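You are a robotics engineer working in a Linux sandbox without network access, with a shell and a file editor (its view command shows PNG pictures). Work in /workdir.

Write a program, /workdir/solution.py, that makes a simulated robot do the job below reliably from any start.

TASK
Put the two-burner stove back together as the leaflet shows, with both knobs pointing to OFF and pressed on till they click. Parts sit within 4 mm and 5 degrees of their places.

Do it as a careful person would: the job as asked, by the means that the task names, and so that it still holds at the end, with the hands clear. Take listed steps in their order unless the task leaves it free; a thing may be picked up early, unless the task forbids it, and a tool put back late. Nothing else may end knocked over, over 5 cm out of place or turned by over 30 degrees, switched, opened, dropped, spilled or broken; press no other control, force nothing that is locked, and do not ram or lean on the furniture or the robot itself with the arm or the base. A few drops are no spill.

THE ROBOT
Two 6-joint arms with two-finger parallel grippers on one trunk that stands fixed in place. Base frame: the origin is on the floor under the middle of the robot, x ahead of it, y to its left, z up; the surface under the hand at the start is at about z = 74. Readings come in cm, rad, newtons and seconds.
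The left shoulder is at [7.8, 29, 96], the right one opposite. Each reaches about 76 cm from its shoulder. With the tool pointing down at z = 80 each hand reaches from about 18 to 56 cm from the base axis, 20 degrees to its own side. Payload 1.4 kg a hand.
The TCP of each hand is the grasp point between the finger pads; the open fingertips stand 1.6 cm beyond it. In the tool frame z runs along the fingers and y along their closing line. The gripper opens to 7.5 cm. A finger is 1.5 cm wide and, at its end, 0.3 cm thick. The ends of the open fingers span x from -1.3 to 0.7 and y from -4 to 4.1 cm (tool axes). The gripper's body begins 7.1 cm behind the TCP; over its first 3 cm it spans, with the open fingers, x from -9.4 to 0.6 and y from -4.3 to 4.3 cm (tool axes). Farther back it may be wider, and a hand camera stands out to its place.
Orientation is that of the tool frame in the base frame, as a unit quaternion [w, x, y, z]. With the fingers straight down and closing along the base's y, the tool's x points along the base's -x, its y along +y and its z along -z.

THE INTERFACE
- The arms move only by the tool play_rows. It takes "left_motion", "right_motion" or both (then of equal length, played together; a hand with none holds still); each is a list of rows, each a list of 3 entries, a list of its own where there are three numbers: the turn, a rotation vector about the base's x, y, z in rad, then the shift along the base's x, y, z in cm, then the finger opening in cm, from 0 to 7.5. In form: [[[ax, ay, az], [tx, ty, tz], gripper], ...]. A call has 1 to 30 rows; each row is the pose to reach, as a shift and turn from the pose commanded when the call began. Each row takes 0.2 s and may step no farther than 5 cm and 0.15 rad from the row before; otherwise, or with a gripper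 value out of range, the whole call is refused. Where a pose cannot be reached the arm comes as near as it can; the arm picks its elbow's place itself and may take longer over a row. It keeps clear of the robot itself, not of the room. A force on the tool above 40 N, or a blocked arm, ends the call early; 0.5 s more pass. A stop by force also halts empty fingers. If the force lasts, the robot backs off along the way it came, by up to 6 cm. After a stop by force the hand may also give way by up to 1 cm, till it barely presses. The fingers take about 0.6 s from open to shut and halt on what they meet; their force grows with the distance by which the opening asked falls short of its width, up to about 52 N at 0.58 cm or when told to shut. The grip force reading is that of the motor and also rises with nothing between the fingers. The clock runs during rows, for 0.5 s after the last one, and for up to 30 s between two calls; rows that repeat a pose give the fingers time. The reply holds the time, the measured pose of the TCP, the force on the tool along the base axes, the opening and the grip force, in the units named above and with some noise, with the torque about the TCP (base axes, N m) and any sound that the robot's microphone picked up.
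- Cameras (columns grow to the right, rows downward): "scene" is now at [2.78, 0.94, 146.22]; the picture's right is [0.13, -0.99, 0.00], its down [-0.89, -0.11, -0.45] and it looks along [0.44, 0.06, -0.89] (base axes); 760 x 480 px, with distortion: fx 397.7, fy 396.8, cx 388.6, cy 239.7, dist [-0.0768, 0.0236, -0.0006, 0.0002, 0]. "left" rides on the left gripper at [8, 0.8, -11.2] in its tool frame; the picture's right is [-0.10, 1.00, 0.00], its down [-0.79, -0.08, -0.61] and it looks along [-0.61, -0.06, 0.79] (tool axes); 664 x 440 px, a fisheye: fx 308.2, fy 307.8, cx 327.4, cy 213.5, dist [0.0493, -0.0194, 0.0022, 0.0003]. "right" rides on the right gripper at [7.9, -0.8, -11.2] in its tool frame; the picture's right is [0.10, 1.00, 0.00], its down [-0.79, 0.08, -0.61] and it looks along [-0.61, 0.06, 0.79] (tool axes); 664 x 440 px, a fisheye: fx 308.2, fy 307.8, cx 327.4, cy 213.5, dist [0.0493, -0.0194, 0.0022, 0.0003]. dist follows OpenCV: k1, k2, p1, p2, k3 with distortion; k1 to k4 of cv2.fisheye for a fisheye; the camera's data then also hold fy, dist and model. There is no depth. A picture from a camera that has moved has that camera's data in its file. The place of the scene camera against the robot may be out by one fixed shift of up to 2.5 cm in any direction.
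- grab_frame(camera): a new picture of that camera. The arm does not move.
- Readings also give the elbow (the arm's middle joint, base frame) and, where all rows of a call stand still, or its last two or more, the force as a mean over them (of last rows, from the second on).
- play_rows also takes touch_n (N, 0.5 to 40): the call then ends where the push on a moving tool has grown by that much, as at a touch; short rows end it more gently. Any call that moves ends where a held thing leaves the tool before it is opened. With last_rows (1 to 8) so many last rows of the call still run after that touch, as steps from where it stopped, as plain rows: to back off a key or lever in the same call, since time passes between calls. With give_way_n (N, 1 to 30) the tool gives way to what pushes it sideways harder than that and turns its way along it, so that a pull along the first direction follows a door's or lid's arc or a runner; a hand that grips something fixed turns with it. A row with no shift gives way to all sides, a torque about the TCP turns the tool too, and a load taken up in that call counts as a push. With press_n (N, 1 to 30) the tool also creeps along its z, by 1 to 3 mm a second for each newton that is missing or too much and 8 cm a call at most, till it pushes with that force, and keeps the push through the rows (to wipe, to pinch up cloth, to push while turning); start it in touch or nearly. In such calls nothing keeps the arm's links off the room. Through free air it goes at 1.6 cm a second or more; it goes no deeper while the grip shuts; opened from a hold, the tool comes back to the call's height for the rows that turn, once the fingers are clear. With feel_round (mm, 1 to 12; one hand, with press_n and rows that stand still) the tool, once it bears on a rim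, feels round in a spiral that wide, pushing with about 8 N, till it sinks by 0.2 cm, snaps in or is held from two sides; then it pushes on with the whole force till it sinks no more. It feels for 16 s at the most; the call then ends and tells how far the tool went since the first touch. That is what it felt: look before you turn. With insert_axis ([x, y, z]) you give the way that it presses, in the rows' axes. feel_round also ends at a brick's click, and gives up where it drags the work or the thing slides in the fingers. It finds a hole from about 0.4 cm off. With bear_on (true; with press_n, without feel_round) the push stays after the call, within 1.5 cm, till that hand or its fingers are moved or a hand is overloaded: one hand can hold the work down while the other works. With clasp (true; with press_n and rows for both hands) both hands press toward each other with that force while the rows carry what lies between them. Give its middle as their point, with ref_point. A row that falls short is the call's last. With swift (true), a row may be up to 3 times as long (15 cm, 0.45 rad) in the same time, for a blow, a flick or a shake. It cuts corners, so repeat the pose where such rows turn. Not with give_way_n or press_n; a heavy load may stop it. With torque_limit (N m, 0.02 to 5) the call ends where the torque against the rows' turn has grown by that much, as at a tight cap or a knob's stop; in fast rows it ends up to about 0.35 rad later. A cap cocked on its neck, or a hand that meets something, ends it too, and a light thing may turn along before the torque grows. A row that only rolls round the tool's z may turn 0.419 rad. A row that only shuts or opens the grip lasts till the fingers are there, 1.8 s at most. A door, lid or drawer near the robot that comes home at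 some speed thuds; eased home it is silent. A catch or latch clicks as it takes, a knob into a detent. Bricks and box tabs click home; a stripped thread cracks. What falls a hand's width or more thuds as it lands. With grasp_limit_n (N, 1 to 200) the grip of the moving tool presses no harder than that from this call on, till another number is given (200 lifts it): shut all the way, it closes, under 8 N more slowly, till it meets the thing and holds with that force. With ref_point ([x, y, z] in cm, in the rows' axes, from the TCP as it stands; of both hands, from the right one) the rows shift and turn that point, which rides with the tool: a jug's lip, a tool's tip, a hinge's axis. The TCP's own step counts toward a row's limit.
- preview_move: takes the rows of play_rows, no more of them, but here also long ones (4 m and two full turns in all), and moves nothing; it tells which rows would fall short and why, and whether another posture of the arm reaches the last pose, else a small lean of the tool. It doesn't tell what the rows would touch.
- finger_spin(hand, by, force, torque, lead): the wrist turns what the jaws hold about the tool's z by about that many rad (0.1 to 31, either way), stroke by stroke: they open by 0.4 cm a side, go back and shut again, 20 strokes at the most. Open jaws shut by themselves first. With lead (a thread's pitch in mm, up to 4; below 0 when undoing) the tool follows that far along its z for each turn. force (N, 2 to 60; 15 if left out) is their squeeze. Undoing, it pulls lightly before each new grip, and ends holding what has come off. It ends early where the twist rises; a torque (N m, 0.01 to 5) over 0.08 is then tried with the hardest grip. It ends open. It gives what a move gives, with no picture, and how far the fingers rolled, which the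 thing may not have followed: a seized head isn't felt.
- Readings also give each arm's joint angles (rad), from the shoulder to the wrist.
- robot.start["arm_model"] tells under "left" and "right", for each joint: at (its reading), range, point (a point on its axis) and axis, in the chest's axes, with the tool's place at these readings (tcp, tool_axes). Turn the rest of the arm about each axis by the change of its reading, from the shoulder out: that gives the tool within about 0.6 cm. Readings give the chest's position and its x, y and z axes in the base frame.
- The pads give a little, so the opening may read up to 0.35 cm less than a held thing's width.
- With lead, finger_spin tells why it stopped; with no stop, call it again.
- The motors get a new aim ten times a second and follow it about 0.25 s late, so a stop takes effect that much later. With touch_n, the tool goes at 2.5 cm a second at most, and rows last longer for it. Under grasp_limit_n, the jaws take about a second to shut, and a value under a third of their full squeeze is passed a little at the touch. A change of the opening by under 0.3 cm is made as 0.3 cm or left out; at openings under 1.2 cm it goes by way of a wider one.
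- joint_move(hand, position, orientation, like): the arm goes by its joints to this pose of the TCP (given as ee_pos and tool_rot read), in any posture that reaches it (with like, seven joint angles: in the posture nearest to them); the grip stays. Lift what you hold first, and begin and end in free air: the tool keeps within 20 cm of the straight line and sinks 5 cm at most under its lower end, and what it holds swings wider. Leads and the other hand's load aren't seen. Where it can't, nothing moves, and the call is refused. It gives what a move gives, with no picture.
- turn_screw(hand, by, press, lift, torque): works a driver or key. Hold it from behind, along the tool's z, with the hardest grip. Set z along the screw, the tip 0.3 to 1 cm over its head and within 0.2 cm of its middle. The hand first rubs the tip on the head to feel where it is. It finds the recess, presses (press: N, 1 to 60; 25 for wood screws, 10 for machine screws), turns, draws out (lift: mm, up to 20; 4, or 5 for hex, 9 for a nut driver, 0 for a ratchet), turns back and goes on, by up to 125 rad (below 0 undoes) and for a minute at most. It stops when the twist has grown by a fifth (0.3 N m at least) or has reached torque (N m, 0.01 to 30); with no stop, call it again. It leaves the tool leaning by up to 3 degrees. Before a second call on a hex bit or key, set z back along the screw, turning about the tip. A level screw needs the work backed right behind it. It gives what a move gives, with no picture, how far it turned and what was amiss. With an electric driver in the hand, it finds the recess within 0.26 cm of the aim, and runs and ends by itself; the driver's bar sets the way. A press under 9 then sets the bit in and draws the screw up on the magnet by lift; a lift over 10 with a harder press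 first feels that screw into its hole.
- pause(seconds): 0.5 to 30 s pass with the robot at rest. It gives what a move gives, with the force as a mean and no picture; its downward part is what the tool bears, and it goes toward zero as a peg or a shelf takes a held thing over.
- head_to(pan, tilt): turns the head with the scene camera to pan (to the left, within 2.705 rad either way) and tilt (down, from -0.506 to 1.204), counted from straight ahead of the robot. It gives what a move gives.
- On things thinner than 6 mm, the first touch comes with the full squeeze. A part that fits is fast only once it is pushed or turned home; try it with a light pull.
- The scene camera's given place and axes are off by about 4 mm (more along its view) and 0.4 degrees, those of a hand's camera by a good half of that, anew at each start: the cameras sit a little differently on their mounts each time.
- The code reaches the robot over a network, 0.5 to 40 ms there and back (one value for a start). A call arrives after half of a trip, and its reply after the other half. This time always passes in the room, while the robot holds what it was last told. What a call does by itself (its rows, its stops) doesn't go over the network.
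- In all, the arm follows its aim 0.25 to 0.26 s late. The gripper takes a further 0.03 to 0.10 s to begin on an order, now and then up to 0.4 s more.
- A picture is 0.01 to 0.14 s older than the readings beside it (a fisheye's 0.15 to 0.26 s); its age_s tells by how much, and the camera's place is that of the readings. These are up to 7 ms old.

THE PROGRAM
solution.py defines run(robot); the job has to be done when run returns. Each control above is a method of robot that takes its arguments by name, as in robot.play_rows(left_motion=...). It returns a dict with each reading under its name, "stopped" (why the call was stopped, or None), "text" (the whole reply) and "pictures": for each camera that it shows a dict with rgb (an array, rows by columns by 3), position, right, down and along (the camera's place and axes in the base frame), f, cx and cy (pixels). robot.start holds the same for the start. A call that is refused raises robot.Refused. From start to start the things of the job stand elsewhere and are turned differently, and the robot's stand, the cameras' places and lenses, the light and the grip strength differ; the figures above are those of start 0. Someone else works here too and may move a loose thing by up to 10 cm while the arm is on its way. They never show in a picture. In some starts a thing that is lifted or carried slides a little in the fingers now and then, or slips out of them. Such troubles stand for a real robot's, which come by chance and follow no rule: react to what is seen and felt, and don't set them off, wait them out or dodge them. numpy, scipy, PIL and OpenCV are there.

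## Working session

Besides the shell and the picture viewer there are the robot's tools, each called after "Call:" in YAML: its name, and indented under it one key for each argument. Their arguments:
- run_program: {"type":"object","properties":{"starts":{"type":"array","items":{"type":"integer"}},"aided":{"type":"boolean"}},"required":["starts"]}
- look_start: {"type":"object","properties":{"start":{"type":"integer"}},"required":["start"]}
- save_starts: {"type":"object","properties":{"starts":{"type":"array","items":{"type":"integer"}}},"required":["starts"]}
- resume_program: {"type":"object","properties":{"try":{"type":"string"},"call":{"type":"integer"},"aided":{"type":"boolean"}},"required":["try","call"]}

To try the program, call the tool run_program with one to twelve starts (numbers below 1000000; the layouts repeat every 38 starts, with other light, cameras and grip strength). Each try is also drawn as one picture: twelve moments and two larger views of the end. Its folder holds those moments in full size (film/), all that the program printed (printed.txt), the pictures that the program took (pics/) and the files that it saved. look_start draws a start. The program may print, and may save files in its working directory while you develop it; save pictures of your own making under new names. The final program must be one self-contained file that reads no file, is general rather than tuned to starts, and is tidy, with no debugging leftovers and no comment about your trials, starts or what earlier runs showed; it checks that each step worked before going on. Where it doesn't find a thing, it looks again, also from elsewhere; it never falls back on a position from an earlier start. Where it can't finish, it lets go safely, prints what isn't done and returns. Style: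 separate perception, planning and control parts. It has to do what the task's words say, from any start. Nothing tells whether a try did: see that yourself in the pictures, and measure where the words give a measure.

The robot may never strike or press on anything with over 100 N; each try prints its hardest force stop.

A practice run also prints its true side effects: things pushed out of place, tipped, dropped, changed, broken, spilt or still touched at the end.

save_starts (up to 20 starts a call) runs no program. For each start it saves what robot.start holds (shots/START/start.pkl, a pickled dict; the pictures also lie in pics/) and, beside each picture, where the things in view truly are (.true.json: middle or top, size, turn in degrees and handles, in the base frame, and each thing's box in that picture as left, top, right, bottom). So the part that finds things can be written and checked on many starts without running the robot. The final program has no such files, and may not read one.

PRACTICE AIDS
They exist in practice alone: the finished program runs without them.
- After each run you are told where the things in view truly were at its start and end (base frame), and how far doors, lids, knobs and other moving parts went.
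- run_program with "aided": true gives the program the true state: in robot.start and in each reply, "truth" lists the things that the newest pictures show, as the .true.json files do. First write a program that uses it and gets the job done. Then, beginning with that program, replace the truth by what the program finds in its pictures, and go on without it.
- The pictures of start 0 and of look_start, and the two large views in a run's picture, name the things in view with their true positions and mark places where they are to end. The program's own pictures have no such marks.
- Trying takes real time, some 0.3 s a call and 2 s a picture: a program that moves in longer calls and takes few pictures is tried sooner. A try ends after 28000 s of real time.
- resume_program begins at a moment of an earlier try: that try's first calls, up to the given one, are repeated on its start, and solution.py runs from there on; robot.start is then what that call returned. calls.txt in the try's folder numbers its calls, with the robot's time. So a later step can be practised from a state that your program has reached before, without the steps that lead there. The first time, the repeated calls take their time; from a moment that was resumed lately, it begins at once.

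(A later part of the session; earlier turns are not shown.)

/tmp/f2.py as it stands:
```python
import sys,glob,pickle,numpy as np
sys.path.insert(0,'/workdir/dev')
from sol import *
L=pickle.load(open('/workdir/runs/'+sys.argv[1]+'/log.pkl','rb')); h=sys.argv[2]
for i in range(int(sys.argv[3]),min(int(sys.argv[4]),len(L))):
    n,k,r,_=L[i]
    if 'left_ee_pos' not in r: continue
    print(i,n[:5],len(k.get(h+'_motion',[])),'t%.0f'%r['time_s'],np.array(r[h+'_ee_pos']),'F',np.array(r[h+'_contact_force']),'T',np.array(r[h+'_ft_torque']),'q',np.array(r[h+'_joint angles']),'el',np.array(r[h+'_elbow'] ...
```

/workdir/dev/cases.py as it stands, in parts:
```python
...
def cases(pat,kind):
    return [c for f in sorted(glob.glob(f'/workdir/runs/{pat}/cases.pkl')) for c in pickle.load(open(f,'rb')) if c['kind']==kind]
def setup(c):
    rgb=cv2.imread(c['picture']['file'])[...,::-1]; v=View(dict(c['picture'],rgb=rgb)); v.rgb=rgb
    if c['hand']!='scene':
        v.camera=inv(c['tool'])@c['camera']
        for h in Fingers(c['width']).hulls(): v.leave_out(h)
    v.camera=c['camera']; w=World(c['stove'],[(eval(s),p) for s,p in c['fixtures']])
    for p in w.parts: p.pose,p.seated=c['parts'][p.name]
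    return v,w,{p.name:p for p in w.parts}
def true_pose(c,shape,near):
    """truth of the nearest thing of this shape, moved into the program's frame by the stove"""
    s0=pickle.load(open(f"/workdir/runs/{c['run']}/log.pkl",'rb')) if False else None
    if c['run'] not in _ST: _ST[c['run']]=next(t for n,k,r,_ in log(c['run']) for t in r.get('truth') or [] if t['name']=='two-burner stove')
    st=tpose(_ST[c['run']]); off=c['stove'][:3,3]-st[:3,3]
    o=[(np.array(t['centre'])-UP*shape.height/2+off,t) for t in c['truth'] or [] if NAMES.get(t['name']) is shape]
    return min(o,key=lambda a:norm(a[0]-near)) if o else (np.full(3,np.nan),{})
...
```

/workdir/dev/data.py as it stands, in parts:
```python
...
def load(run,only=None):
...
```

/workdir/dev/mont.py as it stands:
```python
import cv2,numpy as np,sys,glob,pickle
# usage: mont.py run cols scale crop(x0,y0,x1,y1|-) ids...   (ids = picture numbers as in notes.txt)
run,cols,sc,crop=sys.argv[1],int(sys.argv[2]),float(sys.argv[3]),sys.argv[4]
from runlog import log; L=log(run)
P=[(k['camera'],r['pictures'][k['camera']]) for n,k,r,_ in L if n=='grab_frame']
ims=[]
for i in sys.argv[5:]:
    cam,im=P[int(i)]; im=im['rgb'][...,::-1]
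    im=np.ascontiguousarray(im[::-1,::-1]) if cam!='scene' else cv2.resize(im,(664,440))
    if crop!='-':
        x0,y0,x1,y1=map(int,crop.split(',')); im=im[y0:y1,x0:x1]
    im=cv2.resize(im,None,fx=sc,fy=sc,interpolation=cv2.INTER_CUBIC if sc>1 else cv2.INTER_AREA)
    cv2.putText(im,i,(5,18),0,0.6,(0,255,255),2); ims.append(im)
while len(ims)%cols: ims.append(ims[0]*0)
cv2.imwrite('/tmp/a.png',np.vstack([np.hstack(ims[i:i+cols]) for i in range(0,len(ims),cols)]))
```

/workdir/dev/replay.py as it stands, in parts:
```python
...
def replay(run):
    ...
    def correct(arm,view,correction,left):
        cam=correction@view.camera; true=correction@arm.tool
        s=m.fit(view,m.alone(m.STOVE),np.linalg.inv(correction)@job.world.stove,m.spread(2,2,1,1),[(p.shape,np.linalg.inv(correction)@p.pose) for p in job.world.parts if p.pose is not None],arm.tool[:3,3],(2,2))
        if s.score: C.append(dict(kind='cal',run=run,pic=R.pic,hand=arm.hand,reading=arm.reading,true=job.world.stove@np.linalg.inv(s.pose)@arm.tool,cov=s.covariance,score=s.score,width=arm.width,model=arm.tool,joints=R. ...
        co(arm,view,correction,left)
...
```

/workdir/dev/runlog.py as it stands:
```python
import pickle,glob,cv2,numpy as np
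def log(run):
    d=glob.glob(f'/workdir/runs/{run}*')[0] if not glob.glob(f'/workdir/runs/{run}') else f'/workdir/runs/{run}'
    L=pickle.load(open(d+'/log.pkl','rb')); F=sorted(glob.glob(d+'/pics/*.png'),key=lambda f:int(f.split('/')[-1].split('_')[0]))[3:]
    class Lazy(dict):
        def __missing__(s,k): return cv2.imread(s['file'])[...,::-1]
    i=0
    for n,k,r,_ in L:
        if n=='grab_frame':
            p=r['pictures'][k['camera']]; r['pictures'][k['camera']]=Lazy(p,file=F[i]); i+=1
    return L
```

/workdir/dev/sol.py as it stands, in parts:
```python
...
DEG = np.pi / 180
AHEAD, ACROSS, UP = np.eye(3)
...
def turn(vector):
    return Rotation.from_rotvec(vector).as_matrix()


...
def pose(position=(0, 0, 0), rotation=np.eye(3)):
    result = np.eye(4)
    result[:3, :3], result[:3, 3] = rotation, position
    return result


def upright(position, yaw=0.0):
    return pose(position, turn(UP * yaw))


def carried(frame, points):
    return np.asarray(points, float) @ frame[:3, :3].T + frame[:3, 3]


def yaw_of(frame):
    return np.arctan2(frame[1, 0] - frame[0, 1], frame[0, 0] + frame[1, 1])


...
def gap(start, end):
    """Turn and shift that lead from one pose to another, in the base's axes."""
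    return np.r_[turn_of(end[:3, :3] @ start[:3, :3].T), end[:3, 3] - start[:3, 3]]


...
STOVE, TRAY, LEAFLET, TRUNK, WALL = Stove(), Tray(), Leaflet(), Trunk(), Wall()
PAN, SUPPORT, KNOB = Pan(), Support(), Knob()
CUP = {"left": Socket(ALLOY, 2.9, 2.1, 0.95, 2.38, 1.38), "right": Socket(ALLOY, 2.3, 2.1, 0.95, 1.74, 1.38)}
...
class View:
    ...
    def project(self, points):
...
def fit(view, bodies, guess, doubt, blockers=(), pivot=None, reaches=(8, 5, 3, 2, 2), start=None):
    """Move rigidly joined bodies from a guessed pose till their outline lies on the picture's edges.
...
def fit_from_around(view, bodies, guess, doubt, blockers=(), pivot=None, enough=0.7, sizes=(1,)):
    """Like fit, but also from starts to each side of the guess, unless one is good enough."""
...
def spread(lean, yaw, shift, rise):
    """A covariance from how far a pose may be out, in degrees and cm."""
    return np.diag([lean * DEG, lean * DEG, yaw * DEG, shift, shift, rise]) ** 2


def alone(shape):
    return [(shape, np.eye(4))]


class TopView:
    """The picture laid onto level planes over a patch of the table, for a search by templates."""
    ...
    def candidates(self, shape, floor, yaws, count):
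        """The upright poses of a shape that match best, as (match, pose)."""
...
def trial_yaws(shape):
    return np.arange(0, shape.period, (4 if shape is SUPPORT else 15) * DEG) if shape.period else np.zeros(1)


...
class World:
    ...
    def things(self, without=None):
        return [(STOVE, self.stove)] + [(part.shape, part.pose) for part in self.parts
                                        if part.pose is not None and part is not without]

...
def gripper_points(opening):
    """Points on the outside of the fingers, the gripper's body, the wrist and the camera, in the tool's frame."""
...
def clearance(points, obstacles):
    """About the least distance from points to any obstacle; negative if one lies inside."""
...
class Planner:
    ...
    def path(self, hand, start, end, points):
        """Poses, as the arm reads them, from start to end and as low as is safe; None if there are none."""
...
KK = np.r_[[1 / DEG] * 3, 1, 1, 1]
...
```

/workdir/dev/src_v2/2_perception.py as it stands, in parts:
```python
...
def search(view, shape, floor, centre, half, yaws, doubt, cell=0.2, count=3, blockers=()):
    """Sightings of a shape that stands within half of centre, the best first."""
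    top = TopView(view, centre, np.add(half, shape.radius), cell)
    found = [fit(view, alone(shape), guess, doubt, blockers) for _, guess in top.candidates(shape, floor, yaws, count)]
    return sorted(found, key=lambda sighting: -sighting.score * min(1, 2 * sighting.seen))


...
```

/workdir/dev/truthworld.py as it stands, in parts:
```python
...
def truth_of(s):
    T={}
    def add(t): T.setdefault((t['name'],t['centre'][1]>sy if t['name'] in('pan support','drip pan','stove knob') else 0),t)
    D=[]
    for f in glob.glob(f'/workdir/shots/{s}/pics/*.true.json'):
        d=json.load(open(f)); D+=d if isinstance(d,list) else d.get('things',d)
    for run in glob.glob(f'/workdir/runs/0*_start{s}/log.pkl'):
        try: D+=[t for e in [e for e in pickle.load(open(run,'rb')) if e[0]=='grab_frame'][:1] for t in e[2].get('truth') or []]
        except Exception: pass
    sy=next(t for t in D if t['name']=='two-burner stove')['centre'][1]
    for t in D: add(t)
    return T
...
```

View /tmp/a.png

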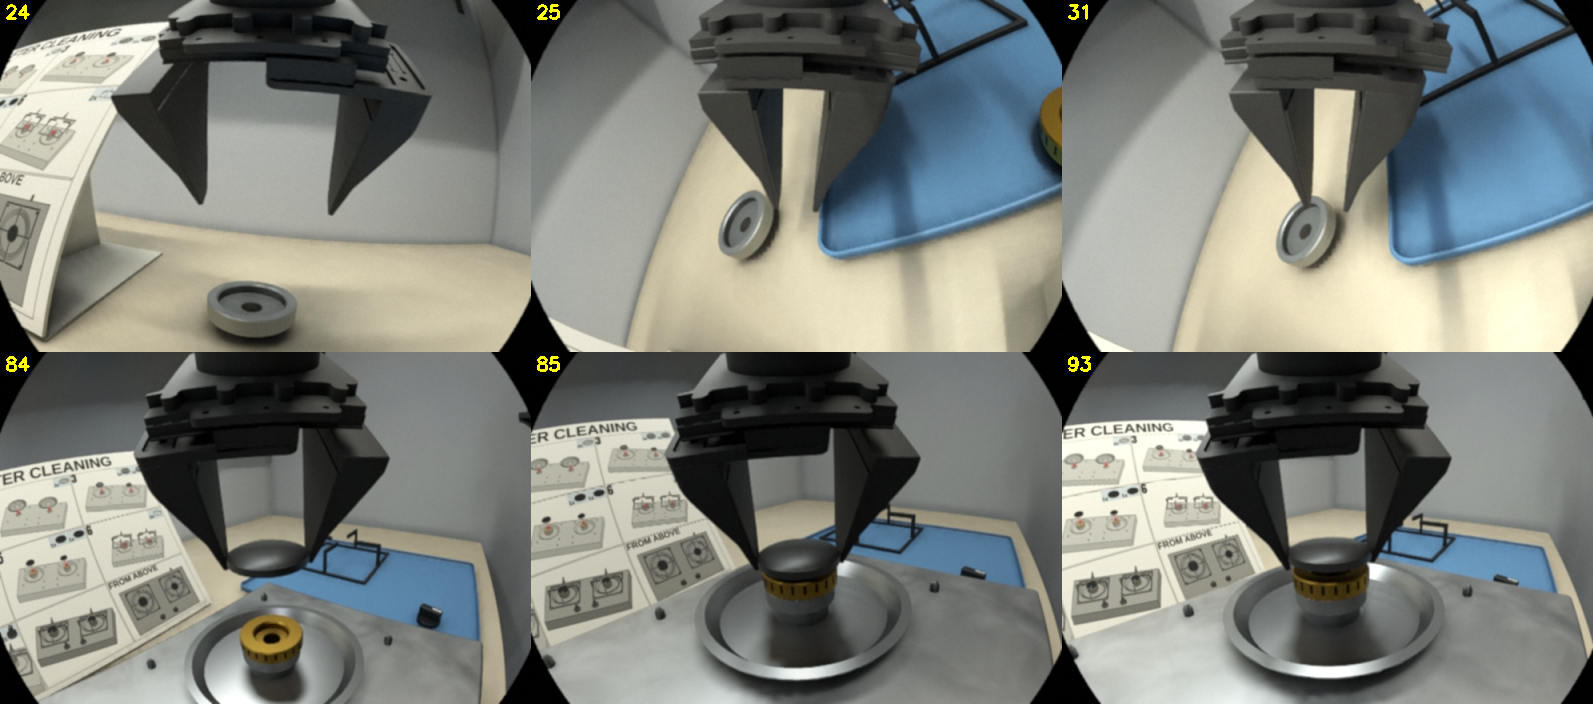

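```bash
sleep 45; cat /tmp/bash_jobs.1000/ed09cec3b403/stdout; cat /tmp/r1.txt; ls -la /workdir/runs/016*/cases.pkl; cd /workdir/dev; cat > /tmp/p1.py <<'E'
import sys; sys.path.insert(0,'/workdir/dev')
from cases import *
import sol
C=[c for c in cases('016_start4','find') if c['pic'] in (25,31)]
for c in C:
    v,w,P=setup(c); part=P[c['name']]; around=c['args'][0]
    shape=part.shape
    top=TopView(v,around[:2],np.full(2,13+shape.radius),0.15)
    print('pic',c['pic'],'around',around,'eye',v.eye)
    for floor in around[2]+np.array([0,.7,-.6]):
        for m,g in top.candidates(shape,floor,trial_yaws(shape),3):
            s=fit(v,alone(shape),g,spread(4,8,.6,.5),w.things(without=part))
            px=v.project(s.pose[:3,3])
            print('  %.2f'%m,g[:3,3],'->',s.pose[:3,3],'%.2f %.2f'%(s.score,s.seen),px)
E
python /tmp/p1.py
```

```text
016_start6 144 147 Unfinished('the left arm is blocked')
016_start6 144 147 Unfinished('the left arm is blocked')
-rw-r--r-- 1 agent agent 636138 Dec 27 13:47 /workdir/runs/016_start10/cases.pkl
-rw-r--r-- 1 agent agent 729063 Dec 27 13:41 /workdir/runs/016_start11/cases.pkl
-rw-r--r-- 1 agent agent 744445 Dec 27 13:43 /workdir/runs/016_start14/cases.pkl
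-rw-r--r-- 1 agent agent 717859 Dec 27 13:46 /workdir/runs/016_start15/cases.pkl
-rw-r--r-- 1 agent agent 774482 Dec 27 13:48 /workdir/runs/016_start16/cases.pkl
-rw-r--r-- 1 agent agent 699710 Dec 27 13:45 /workdir/runs/016_start3/cases.pkl
-rw-r--r-- 1 agent agent 900968 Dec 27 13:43 /workdir/runs/016_start4/cases.pkl
-rw-r--r-- 1 agent agent 181653 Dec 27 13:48 /workdir/runs/016_start6/cases.pkl
pic 25 around [ 76.86 -33.55  74.19] eye [ 63.26 -25.7   89.2 ]
  0.44 [ 89.46 -39.4   74.19] -> [ 89.24 -39.25  74.17] 0.43 1.00 [384.98 150.89]
  0.39 [ 71.91 -34.15  74.19] -> [ 71.86 -34.19  74.05] 0.14 1.00 [235.37 148.23]
  0.26 [ 84.81 -36.4   74.19] -> [ 84.73 -36.47  74.21] 0.19 1.00 [363.07 135.81]
  0.45 [ 87.51 -38.65  74.89] -> [ 87.21 -38.38  75.03] 0.50 1.00 [382.06 151.41]
  0.40 [ 71.46 -33.7   74.89] -> [ 71.65 -33.8   75.02] 0.15 1.00 [240.35 148.98]
  0.28 [ 89.01 -39.25  74.89] -> [ 88.97 -39.16  75.2 ] 0.41 1.00 [391.68 154.66]
  0.37 [ 72.21 -34.45  73.59] -> [ 72.17 -34.45  73.7 ] 0.15 1.00 [236.98 148.59]
  0.28 [ 89.76 -40.3   73.59] -> [ 89.72 -40.02  73.82] 0.41 1.00 [383.46 154.87]
  0.24 [ 70.56 -34.6   73.59] -> [ 70.36 -34.59  73.69] 0.08 1.00 [211.58 158.95]
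pic 31 around [ 77.45 -33.58  74.27] eye [ 64.   -25.7   89.21]
  0.52 [ 82.85 -36.73  74.27] -> [ 83.11 -36.75  74.36] 0.47 0.83 [348.89 143.9 ]
  0.30 [ 80.15 -34.48  74.27] -> [ 79.91 -34.33  74.44] 0.15 1.00 [325.99 125.19]
  0.25 [ 84.35 -36.58  74.27] -> [ 84.53 -36.66  74.2 ] 0.30 0.93 [358.25 138.73]
  0.54 [ 81.95 -36.28  74.97] -> [ 82.04 -36.27  74.99] 0.45 0.82 [346.74 144.53]
  0.30 [ 79.4  -34.48  74.97] -> [ 79.45 -34.46  74.92] 0.14 1.00 [325.98 130.18]
  0.26 [ 83.45 -36.13  74.97] -> [ 83.41 -36.2   74.8 ] 0.28 0.89 [356.  139.2]
  0.47 [ 83.9  -37.18  73.67] -> [ 83.81 -37.08  73.94] 0.50 0.84 [350.08 143.7 ]
  0.30 [ 80.9  -34.78  73.67] -> [ 80.77 -34.86  73.65] 0.15 1.00 [326.04 125.95]
  0.27 [ 82.4  -36.58  73.67] -> [ 82.39 -36.47  74.02] 0.36 0.88 [340.65 141.32]
```

```bash
cd /workdir/dev; python /tmp/f2.py 016_start4 right 97 101 | cut -c1-200;  python /tmp/f2.py 016_start4 right 119 129 | cut -c1-200; python - <<'E'
import sys; sys.path.insert(0,'/workdir/dev')
from cases import *
L=log('016_start4')
for i in (98,99,100,120,121,122,126,127,128):
    n,k,r,_=L[i]
    if n=='grab_frame':
        p=r['pictures']['right']; print(i,p['position'],p['along'],p.get('age_s'))
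    else: print(i,n,r['right_tool_rot'],len(k.get('right_motion',[])), [l for l in r['text'].split('\n') if ':' not in l or 'allow' in l or 'row' in l])
for c in cases('016_start4','find'):
    if c['pic'] in (25,31,33):
        v,w,P=setup(c); print(c['pic'],v.project(np.array([76.8,-33.6,75.2])),gap(c['reading'],c['tool'])*KK)
E
```

```text
98 play_ 24 t214 [ 71.01 -33.06  81.64] F [-6.2  0.6  1.8] T [0.   0.01 0.02] q [-0.14  1.1   0.    1.08  0.21  1.47  1.45] el [ 31.22 -33.5  108.11] 
99 pause 0 t215 [ 70.73 -33.02  81.03] F [-7.3  1.1  1. ] T [-0.05 -0.05 -0.02] q [-0.14  1.1   0.    1.08  0.22  1.47  1.45] el [ 31.31 -33.6  107.91] 
120 play_ 24 t306 [ 71.72 -33.15  81.71] F [-7.6  0.8  1.1] T [-0.04 -0.02  0.01] q [-0.14  1.13  0.    1.    0.26  1.48  1.45] el [ 31.71 -33.5  107.2 ] 
121 pause 0 t307 [ 71.41 -33.09  81.06] F [-5.7  1.2  1. ] T [-0.02 -0.02  0.04] q [-0.14  1.14  0.    1.    0.28  1.48  1.45] el [ 31.69 -33.61 106.99] 
123 play_ 24 t316 [ 58.62 -34.52  88.74] F [-4.9 -0.3 -1.7] T [ 0.05 -0.05  0.  ] q [-0.08  1.06  0.    0.59  1.2   1.57 -0.01] el [ 31.02 -32.09 108.89] 
124 pause 0 t317 [ 58.72 -34.52  88.88] F [-4.4  1.3 -1.6] T [ 0.04 -0.07 -0.02] q [-0.08  1.06  0.    0.58  1.2   1.57 -0.01] el [ 31.02 -32.09 108.89] 
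126 play_ 24 t329 [ 70.94 -33.11  80.78] F [-5.6  1.1  0.1] T [-0.02  0.03  0.03] q [-0.14  1.13  0.    1.03  0.27  1.47  1.44] el [ 31.59 -33.62 107.31] 
127 pause 0 t330 [ 71.07 -33.16  81.02] F [-5.7  0.8  1. ] T [ 0.   -0.03  0.03] q [-0.14  1.13  0.    1.02  0.27  1.48  1.44] el [ 31.59 -33.62 107.31] 
98 play_rows [0.263, 0.651, 0.662, 0.262] 24 ["right joints allow a turn about the tool's z of: [0.524, -3.491]"]
99 pause [0.257, 0.653, 0.664, 0.257] 0 []
100 [ 62.48 -25.27  88.7 ] [ 0.59 -0.6  -0.54] 0.21
120 play_rows [0.264, 0.65, 0.664, 0.258] 24 ["right joints allow a turn about the tool's z of: [0.524, -3.491]"]
121 pause [0.256, 0.654, 0.666, 0.252] 0 []
122 [ 63.22 -25.26  88.73] [ 0.58 -0.61 -0.54] 0.201
126 play_rows [0.253, 0.653, 0.669, 0.249] 24 ["right joints allow a turn about the tool's z of: [0.524, -3.491]"]
127 pause [0.255, 0.652, 0.668, 0.252] 0 []
128 [ 62.87 -25.36  88.68] [ 0.58 -0.61 -0.54] 0.205
25 [307.88 127.31] [-0.04 -2.96 -0.58  0.89 -0.5   1.27]
31 [301.75 127.93] [-0.04 -2.95 -0.58  0.9  -0.5   1.25]
33 [306.25 126.78] [-0.05 -2.96 -0.58  0.9  -0.5   1.26]
```

```bash
cd /workdir/dev; python - <<'E'
import sys; sys.path.insert(0,'/workdir/dev')
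from cases import *
L=log('016_start4')
true=upright((76.8,-33.6,74.15))
for c in cases('016_start4','find'):
    if c['pic'] in (25,31,33):
        v,w,P=setup(c); shape=CUP['left']; best=None
        for a in np.arange(-4,20,2)*DEG:
            R=turn(ACROSS*-a); g=pose(v.eye,R)@pose(-v.eye)@true
            s=fit_from_around(v,alone(shape),g,spread(4,4,.6,.6))
            if best is None or s.score>best.score: best=s
        print(c['pic'],best.score,gap(true,best.pose)*KK,'dist',norm(best.pose[:3,3]-v.eye),norm(true[:3,3]-v.eye))
        if c['pic']==25:
            print(w.fixtures[-1][1][:3,3],yaw_of(w.fixtures[-1][1])/DEG, w.stove[:3,3]); pts=carried(c['tool'],gripper_points(2.0)); print('clear leaflet',clearance(pts,[w.fixtures[-1]]))
for i in (98,120,126):
    m=L[i][1]['right_motion']; print(i,[np.round(np.r_[r[0],r[1]],2).tolist() for r in m[3::5]])
    print([ (t['name'],t['centre'],t.get('tilt')) for t in L[i+2][2].get('truth') or []])
E
python mont.py 016_start4 3 0.8 - 25 31 33; grep -a -n "" /workdir/runs/016_start4/calls.txt | sed -n '97,102p' | cut -c1-200
```

```text
25 0.4122793681320679 [  1.81 -21.53   0.27   3.31  -0.57   4.61] dist 21.560336588371992 21.731638438290872
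[65.15 -2.74 77.11] 5.828895971206004 [45.09 -3.13 80.77]
clear leaflet 8.103693446625321
31 0.6808832559750652 [-0.74 -5.06 -0.08  2.22 -0.8   3.04] dist 21.109079758449358 21.285227728905276
33 0.717278836029736 [ 0.29  1.25 -0.01 -0.37 -0.09  0.01] dist 21.228471501022906 21.424800226159004
98 [[0.09, 0.09, -0.17, -2.03, 0.05, 0.36], [0.31, 0.23, -0.46, -5.04, 0.27, 0.02], [0.58, 0.27, -0.72, -5.06, 0.33, -0.33], [0.88, 0.22, -0.95, -2.68, 0.28, -0.67], [1.13, 0.1, -1.1, -3.34, 0.36, -0.94]]
[('two-burner stove', [44.5, -3.0, 77.7], 0), ('drip pan', [46.7, 8.9, 80.8], 0), ('large burner cup', [74.8, -33.4, 75.0], 0), ('large flame ring', [50.2, 29.8, 75.2], 0), ('large burner cap', [43.2, -35.1, 75.0], 0), ('pan support', [55.7, 46.4, 77.0], 0), ('drip pan', [46.8, -15.1, 80.8], 0), ('small burner cup', [62.5, 33.4, 75.4], 0), ('small flame ring', [52.2, -31.5, 75.3], 4), ('small burner cap', [39.9, 34.7, 75.0], 0), ('pan support', [57.0, -50.8, 77.0], 0), ('stove knob', [32.6, 32.5, 75.5], 0), ('stove knob', [36.3, -36.2, 75.5], 0), ('blue stove tray', [48.0, -45.5, 74.6], 0), ('stove leaflet', [74.5, -1.4, 87.3], 0), ('green stove tray', [46.9, 40.9, 74.6], 0)]
120 [[0.09, 0.1, -0.17, -2.41, 0.07, 1.97], [0.31, 0.23, -0.45, -5.18, 0.2, 2.41], [0.58, 0.27, -0.71, -5.56, 0.22, 2.84], [0.88, 0.22, -0.94, -3.55, 0.12, 3.27], [1.12, 0.1, -1.09, -3.37, 0.11, 3.61]]
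[('two-burner stove', [44.5, -3.0, 77.7], 0), ('drip pan', [46.7, 8.9, 80.8], 0), ('large burner cup', [74.8, -33.4, 75.0], 0), ('large flame ring', [50.2, 29.8, 75.2], 0), ('large burner cap', [43.2, -35.1, 75.0], 0), ('pan support', [55.7, 46.4, 77.0], 0), ('drip pan', [46.8, -15.1, 80.8], 0), ('small burner cup', [62.5, 33.4, 75.4], 0), ('small flame ring', [52.2, -31.5, 75.3], 4), ('small burner cap', [39.9, 34.7, 75.0], 0), ('pan support', [57.0, -50.8, 77.0], 0), ('stove knob', [32.6, 32.5, 75.5], 0), ('stove knob', [36.3, -36.2, 75.5], 0), ('blue stove tray', [48.0, -45.5, 74.6], 0), ('stove leaflet', [74.5, -1.4, 87.3], 0), ('green stove tray', [46.9, 40.9, 74.6], 0)]
126 [[0.1, 0.01, -0.19, 0.52, 0.26, -1.01], [0.29, -0.0, -0.5, 1.93, 0.61, -2.84], [0.47, -0.08, -0.8, 6.13, 0.81, -4.67], [0.64, -0.22, -1.08, 10.33, 1.08, -6.51], [0.76, -0.37, -1.29, 12.58, 1.4, -7.97]]
[('two-burner stove', [44.5, -3.0, 77.7], 0), ('drip pan', [46.7, 8.9, 80.8], 0), ('large burner cup', [74.8, -33.4, 75.0], 0), ('large flame ring', [50.2, 29.8, 75.2], 0), ('large burner cap', [43.2, -35.1, 75.0], 0), ('pan support', [55.7, 46.4, 77.0], 0), ('drip pan', [46.8, -15.1, 80.8], 0), ('small burner cup', [62.5, 33.4, 75.4], 0), ('small flame ring', [52.2, -31.5, 75.3], 4), ('small burner cap', [39.9, 34.7, 75.0], 0), ('pan support', [57.0, -50.8, 77.0], 0), ('stove knob', [32.6, 32.5, 75.5], 0), ('stove knob', [36.3, -36.2, 75.5], 0), ('blue stove tray', [48.0, -45.5, 74.6], 0), ('stove leaflet', [74.5, -1.4, 87.3], 0), ('green stove tray', [46.9, 40.9, 74.6], 0)]
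97:97 203.7 s pause
98:98 203.7 s grab_frame
99:99 214.3 s play_rows
100:100 215.3 s pause
101:101 215.4 s grab_frame
102:102 222.3 s play_rows
```

View /tmp/a.png

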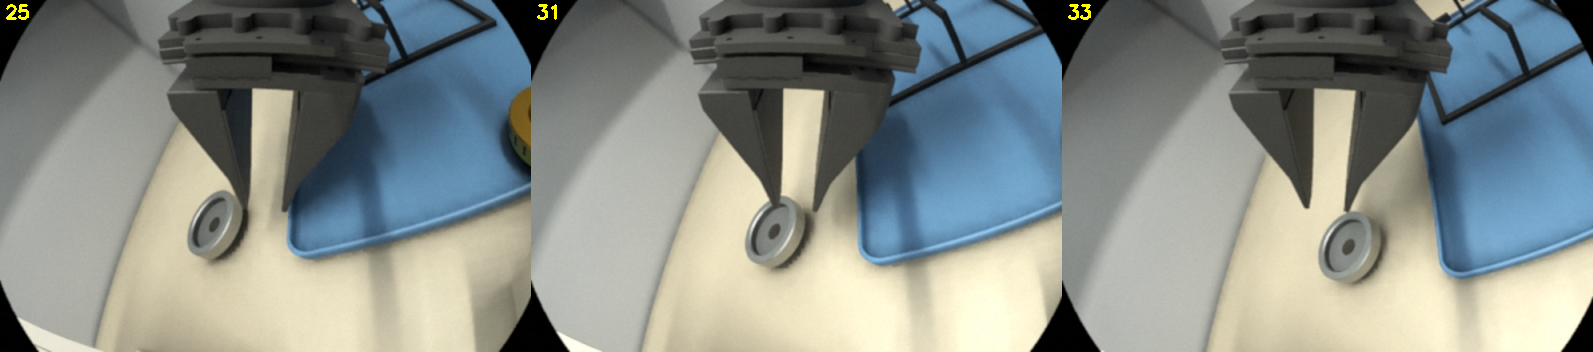

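```bash
cd /workdir/dev; python - <<'E'
import sys,glob,pickle; sys.path.insert(0,'/workdir/dev')
from sol import *
D=[]
for d in sorted(glob.glob('/workdir/runs/016*')):
    L=pickle.load(open(d+'/log.pkl','rb')); pic=-1
    for i,(n,k,r,_) in enumerate(L):
        if n=='grab_frame':
            pic+=1; h=k['camera']
            if h=='scene': continue
            a,b=L[i-2][2],L[i-1][2]
            if h+'_ee_pos' in a:
                m=norm(np.subtract(a[h+'_ee_pos'],b[h+'_ee_pos'])); cam=r['pictures'][h]
                D.append((m,d[-11:],pic,b[h+'_joint angles'][3]))
M=np.array([x[0] for x in D]); print(len(M),np.percentile(M,[50,75,90,95,99]).round(2))
for x in sorted(D,reverse=True)[:14]: print('%.2f'%x[0],*x[1:])
E
```

```text
826 [0.01 0.02 0.06 0.09 0.19]
0.72 /016_start4 31 0.997
0.67 /016_start4 25 1.079
0.65 /016_start6 32 0.539
0.41 /016_start4 24 0.508
0.28 /016_start4 33 1.021
0.26 016_start11 23 0.686
0.24 /016_start4 29 0.581
0.24 016_start11 43 0.524
0.19 /016_start4 90 0.375
0.18 /016_start4 115 0.658
0.17 /016_start4 32 0.581
0.17 /016_start4 78 0.433
0.17 016_start15 104 1.044
0.16 /016_start4 41 0.761
```

```bash
cd /workdir/dev; cat > /tmp/p2.py <<'E'
import sys; sys.path.insert(0,'/workdir/dev')
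from cases import *
import time
res=[]
for run in sys.argv[1:]:
  for c in cases(run,'follow'):
    if c['pivot'] is None or c['result'] is None: continue
    v,w,P=setup(c); shape=eval(c['shape'])
    part=next(p for p in w.parts if p.pose is None and p.shape is shape)
    place=c['result']
    if norm((place-w.stove@part.seat)[:2,3])>2: continue
    tp,t=true_pose(c,shape,place[:3,3])
    out=[]
    for var in 'AB':
        marks=([part.base] if part.base else [])+([p for p in w.parts if p.shape is PAN and p.seated] if var=='B' else [])
        landmarks=alone(STOVE)+[(p.shape,inv(w.stove)@p.pose) for p in marks]
        blockers=[(o.shape,o.pose) for o in w.parts if o.pose is not None and o not in marks]+[(shape,place)]
        s=fit_from_around(v,landmarks,w.stove,c['doubt'],blockers,c['tool'][:3,3],enough=0.6,sizes=(2,))
        est=(w.stove@inv(s.pose)@place)[:3,3]
        out+=[s.score,*(est-tp)]
    res.append((run,c['pic'],part.name,out))
pickle.dump(res,open(f'/tmp/p2_{sys.argv[1]}.pkl','wb'))
E
(python /tmp/p2.py 016_start4 016_start3 016_start10 016_start11 &  python /tmp/p2.py 016_start14 016_start15 016_start16; wait) ; python - <<'E'
import pickle,numpy as np,glob
R=sum((pickle.load(open(f,'rb')) for f in glob.glob('/tmp/p2_*.pkl')),[])
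np.set_printoptions(precision=2,suppress=True)
for kind in ('pan','cup','ring','cap','support','knob'):
    A=np.array([r[3] for r in R if r[2].endswith(kind)])
    ok=(A[:,0]>.45)&(A[:,4]>.45)
    print(kind,len(A),'A score',np.percentile(A[:,0],[0,10,50]),'B',np.percentile(A[:,4],[0,10,50]),'sdA',np.nanstd(A[ok,1:4],0),'sdB',np.nanstd(A[ok,5:8],0))
for r in R:
    if min(r[3][0],r[3][4])<.5: print(r[0][-7:],r[1],r[2],np.array(r[3]))
E
```

```text
pan 44 A score [0.32 0.5  0.62] B [0.32 0.5  0.62] sdA [0.06 0.05 0.04] sdB [0.06 0.05 0.04]
cup 45 A score [0.32 0.64 0.72] B [0.48 0.63 0.67] sdA [0.08 0.1  0.06] sdB [0.08 0.09 0.06]
ring 45 A score [0.59 0.66 0.78] B [0.59 0.63 0.71] sdA [0.08 0.1  0.06] sdB [0.08 0.09 0.06]
cap 55 A score [0.12 0.32 0.7 ] B [0.1  0.57 0.68] sdA [0.09 0.11 0.1 ] sdB [0.09 0.1  0.1 ]
support 44 A score [0.4  0.58 0.73] B [0.55 0.65 0.71] sdA [0.08 0.06 0.03] sdB [0.08 0.06 0.02]
knob 39 A score [0.55 0.6  0.69] B [0.56 0.61 0.64] sdA [0.05 0.05 0.07] sdB [0.04 0.05 0.05]
start15 22 right drip pan [ 0.46  0.13 -0.01 -0.02  0.46  0.13 -0.01 -0.02]
start15 96 right pan support [ 0.48  0.08  0.07 -0.06  0.55  0.08  0.03 -0.02]
start16 74 large burner cap [ 0.37  0.16  0.04 -0.09  0.57  0.18  0.14  0.02]
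start16 75 large burner cap [0.47 0.08 0.1  0.04 0.59 0.09 0.14 0.08]
start16 76 large burner cap [ 0.37 -0.04 -0.02  0.09  0.6  -0.05  0.05  0.16]
start16 102 right pan support [ 0.49  0.03  0.   -0.04  0.65  0.03 -0.01 -0.  ]
_start4 14 left drip pan [ 0.5   0.15 -0.13 -0.    0.5   0.15 -0.13 -0.  ]
_start4 22 right drip pan [ 0.49  0.09 -0.   -0.    0.49  0.09 -0.   -0.  ]
_start4 49 small burner cup [ 0.32 -0.17 -0.05 -0.06  0.48 -0.02 -0.06 -0.02]
_start4 79 small burner cap [ 0.15  0.14 -0.18  0.17  0.58  0.14 -0.11 -0.13]
_start4 84 small burner cap [ 0.14  0.45 -0.52  0.59  0.11  0.45 -0.52  0.57]
_start4 85 small burner cap [ 0.21  0.16 -0.27  0.33  0.56  0.16 -0.22  0.08]
_start4 90 small burner cap [ 0.12 -0.23  0.32 -2.04  0.1  -0.23  0.32 -2.03]
_start4 91 small burner cap [ 0.3   0.2  -0.32  0.13  0.57  0.2  -0.28 -0.02]
_start4 92 small burner cap [ 0.33  0.18 -0.35  0.17  0.56  0.19 -0.33  0.05]
_start4 93 small burner cap [ 0.32  0.17 -0.24  0.19  0.56  0.18 -0.22  0.05]
start10 20 right drip pan [ 0.32  0.11  0.01 -0.03  0.32  0.11  0.01 -0.03]
start10 21 right drip pan [ 0.47  0.03 -0.02 -0.01  0.47  0.03 -0.02 -0.01]
start10 82 right pan support [ 0.45 -0.03  0.08 -0.06  0.71  0.06 -0.02 -0.01]
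start10 83 right pan support [ 0.4  -0.05  0.09 -0.1   0.66  0.05  0.02 -0.  ]
```

```bash
cd /workdir/dev; python - <<'E'
import sys,glob,pickle; sys.path.insert(0,'/workdir/dev')
from sol import *
for d in sorted(glob.glob('/workdir/runs/016*'))[:7]:
    L=pickle.load(open(d+'/log.pkl','rb'))
    for i,(n,k,r,_) in enumerate(L):
        if 'press_n' in k:
            h='left' if 'left_motion' in k else 'right'
            s=' | '.join(f"{L[j][2][h+'_ee_pos'][2]:.2f} F{L[j][2][h+'_contact_force'][2]:.0f} dz{L[j][1][h+'_motion'][-1][1][2]:.1f}" if h+'_motion' in L[j][1] else f"{L[j][2][h+'_ee_pos'][2]:.2f}" for j in range(i-2,i+5) if h+'_ee_pos' in L[j][2])
            print(d[-7:],i,k['press_n'],r.get('heard'),s)
L=pickle.load(open('/workdir/runs/016_start4/log.pkl','rb'))
for i in (568,569): print([l for l in L[i][2]['text'].split('\n') if not l.startswith(('left_','right_','chest','head'))])
E
python /tmp/f2.py 016_start4 left 565 573 | cut -c1-170
```

```text
start10 385 20 snap 83.30 | 83.06 F19 dz0.0 | 82.69 F13 dz0.0 | 84.17 F-1 dz2.2 | 87.19 F-2 dz3.0 | 87.19
start10 415 20 snap 83.67 | 83.29 F22 dz0.0 | 83.14 F17 dz0.0 | 84.12 F-2 dz2.2 | 87.10 F-2 dz3.0 | 87.10
start11 437 20 snap 82.89 | 82.65 F20 dz0.0 | 82.60 F18 dz0.0 | 83.87 F-2 dz2.2 | 86.96 F-1 dz3.0 | 86.97
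start11 466 20 snap 83.05 | 82.76 F20 dz0.0 | 82.77 F19 dz0.0 | 83.70 F-2 dz2.2 | 86.68 F-1 dz3.0 | 86.70
start14 447 20 snap 83.42 | 82.98 F20 dz0.0 | 83.18 F3 dz0.0 | 83.80 F-1 dz2.2 | 86.66 F-2 dz3.0 | 86.67
start14 479 20 snap 83.15 | 82.84 F21 dz0.0 | 82.75 F18 dz0.0 | 83.62 F-2 dz2.2 | 86.61 F-1 dz3.0 | 86.63
start15 459 20 snap 83.47 | 83.06 F20 dz0.0 | 82.88 F17 dz0.0 | 83.99 F-1 dz2.2 | 86.97 F-2 dz3.0 | 87.11
start15 492 20 snap 83.14 | 82.85 F19 dz0.0 | 83.08 F0 dz0.0 | 83.89 F-2 dz2.2 | 86.84 F-2 dz3.0 | 86.85
start16 488 20 snap 83.13 | 82.81 F22 dz0.0 | 83.06 F1 dz0.0 | 83.73 F-1 dz2.2 | 86.60 F-2 dz3.0 | 86.61
start16 523 20 snap 83.16 | 82.86 F20 dz0.0 | 83.14 F1 dz0.0 | 83.81 F-2 dz2.2 | 86.64 F-2 dz3.0 | 86.74
_start3 409 20 snap 83.07 | 82.85 F19 dz0.0 | 82.78 F19 dz0.0 | 84.09 F-2 dz2.2 | 87.06 F-2 dz3.0 | 87.06
_start3 438 20 snap 83.01 | 82.77 F20 dz0.0 | 82.71 F18 dz0.0 | 84.06 F-2 dz2.2 | 87.12 F-1 dz3.0 | 87.12
_start4 568 20 snap 83.35 | 83.06 F22 dz0.0 | 83.19 F2 dz0.0 | 83.20 F4 dz0.0 | 84.73 F-1 dz2.0 | 87.86 F-0 dz3.0
_start4 632 20 snap 83.17 | 82.87 F19 dz0.0 | 82.76 F17 dz0.0 | 83.76 F-2 dz2.2 | 86.66 F-1 dz3.0 | 86.73
['time_s: 1100.1', "left joints allow a turn about the tool's z of: [2.618, -1.396]", 'heard: snap']
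['time_s: 1100.9', "left joints allow a turn about the tool's z of: [2.793, -1.396]", 'stops so far: 1, the hardest at 40 N', 'stopped in row 1 (left hand): the force on the tool passed its limit at 40 N (the readings are from after the stop); the commanded pose is now the measured one']
565 play_ 5 t1096 [33.67  3.12 83.36] F [ 3.4 -2.   6.6] T [-0.02 -0.08  0.  ] q [0.69 0.77 0.   1.36 1.1  1.53 0.57] el [ 21.82  17.   114.9 ] 
566 pause 0 t1097 [33.66  3.13 83.35] F [ 2.9 -2.   6. ] T [ 0.   -0.1   0.01] q [0.69 0.77 0.   1.36 1.1  1.53 0.57] el [ 21.72  17.   114.91] 
568 play_ 10 t1100 [33.57  3.14 83.06] F [ 3.6 -1.8 21.9] T [ 0.25 -0.15 -0.06] q [0.69 0.77 0.   1.38 1.09 1.53 0.57] el [ 21.79  17.01 114.9 ] 
569 play_ 1 t1101 [33.55  2.99 83.19] F [-2.3  3.9  2.4] T [-0.08 -0.12  0.04] q [0.69 0.77 0.   1.37 1.09 1.52 0.57] el [ 21.79  17.01 114.9 ] stopped in row 1 (left ha
570 play_ 1 t1102 [33.66  2.63 83.2 ] F [ 2.9 -3.3  4.1] T [ 0.06 -0.07 -0.01] q [0.69 0.77 0.   1.37 1.07 1.51 0.58] el [ 21.69  16.99 114.91] 
571 play_ 2 t1103 [33.68  2.98 84.73] F [-0.8 -0.6 -1.3] T [-0.08 -0.01  0.  ] q [0.69 0.76 0.   1.33 1.15 1.52 0.58] el [ 21.6   17.21 115.1 ] 
572 play_ 3 t1104 [33.73  2.97 87.86] F [ 3.5 -2.7 -0.4] T [-0.01 -0.01 -0.03] q [0.69 0.73 0.   1.26 1.25 1.52 0.58] el [ 21.11  17.51 115.7 ] 
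```

```bash
cd /workdir/runs; python3 - <<'E'
import glob,re,numpy as np
for d in sorted(glob.glob('01[3-6]*')):
    try: T=open(d+'/notes.txt',errors='ignore').read().split('\n')
    except: continue
    cur=''
    for l in T:
        if '== ' in l: cur=l[:60]
        m=re.search(r'  seen \[(.*?)\]',l)
        if m:
            v=np.array(m.group(1).split(),float)
            if np.hypot(*v[3:5])>2: print(d,cur,v)
        if 'SETBACK' in l and '016' in d and 'start6' not in d: print(d,cur,'|',l[:70])
E
grep -a "final" 016*/notes.txt | grep -av "==" | awk '{print $0}' | python3 -c "
import sys,re
import numpy as np
R={}
for l in sys.stdin:
    m=re.search(r'final (.*?) (\d\.\d+) (\d\.\d+) \[(.*)\]',l)
    R.setdefault(m.group(1).split()[-1],[]).append([float(m.group(2)),float(m.group(3)),np.hypot(*np.array(m.group(4).split(),float)[3:5])])
for k,v in R.items(): v=np.array(v); print(k,len(v),'score',np.sort(v[:,0])[:5],'seen',v[:,1].min(),'miss',np.sort(v[:,2])[-3:].round(2))
"
```

```text
016_start11 [92,23] == large burner cup right rest cost 3.70 tilt 48.00  | [105,26] SETBACK stopped in row 5 (right hand): the held thing left th
016_start11 [140,33] == large burner cup left final cost 0.19 tilt 0.00  [ 0.    0.   -0.   -4.54 -8.42  0.03]
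016_start14 [453,106] == right knob right final cost 0.69 tilt 0.00 w 1. [ 0.    0.    1.18 -1.76 -6.29 -0.38]
016_start15 [153,35] == small burner cup left rest cost 1.57 tilt 27.00  | [157,36] SETBACK stopped in row 6 (left hand): the force on the tool p
016_start3 [30,8] == left drip pan left final cost 1.85 tilt 56.00 w 0. [ 0.    0.    0.    0.19 -2.8  -0.11]
016_start4 [98,24] == large burner cup right rest cost 6.72 tilt 45.00  [ 0.    0.    0.   10.22 -4.77  0.91]
016_start4 [120,30] == large burner cup right rest cost 6.77 tilt 45.00 [ 0.    0.    0.    6.26 -3.46 -0.26]
016_start4 [300,74] == small burner cap left final cost 2.23 tilt 36.00 | [326,79] SETBACK out of reach 4.84
016_start4 [341,80] == small burner cap left final cost 4.31 tilt 36.00 | [361,85] SETBACK the stove isn't where it was 4.84
016_start4 [376,86] == small burner cap left final cost 6.33 tilt 36.00 | [411,93] SETBACK the stove isn't where it was 4.84
016_start4 [544,121] == left knob left final cost 1.80 tilt 0.00 w 1.06 | [570,127] SETBACK stopped in row 1 (left hand): the force on the tool 
pan 14 score [0.68 0.68 0.74 0.76 0.77] seen 0.71 miss [0.04 0.04 0.12]
cap 14 score [0.43 0.51 0.6  0.66 0.68] seen 0.61 miss [0.15 0.15 0.22]
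support 14 score [0.8  0.82 0.82 0.83 0.83] seen 0.97 miss [0.03 0.03 0.11]
knob 14 score [0.74 0.75 0.76 0.78 0.79] seen 1.0 miss [0.06 0.07 0.08]
```

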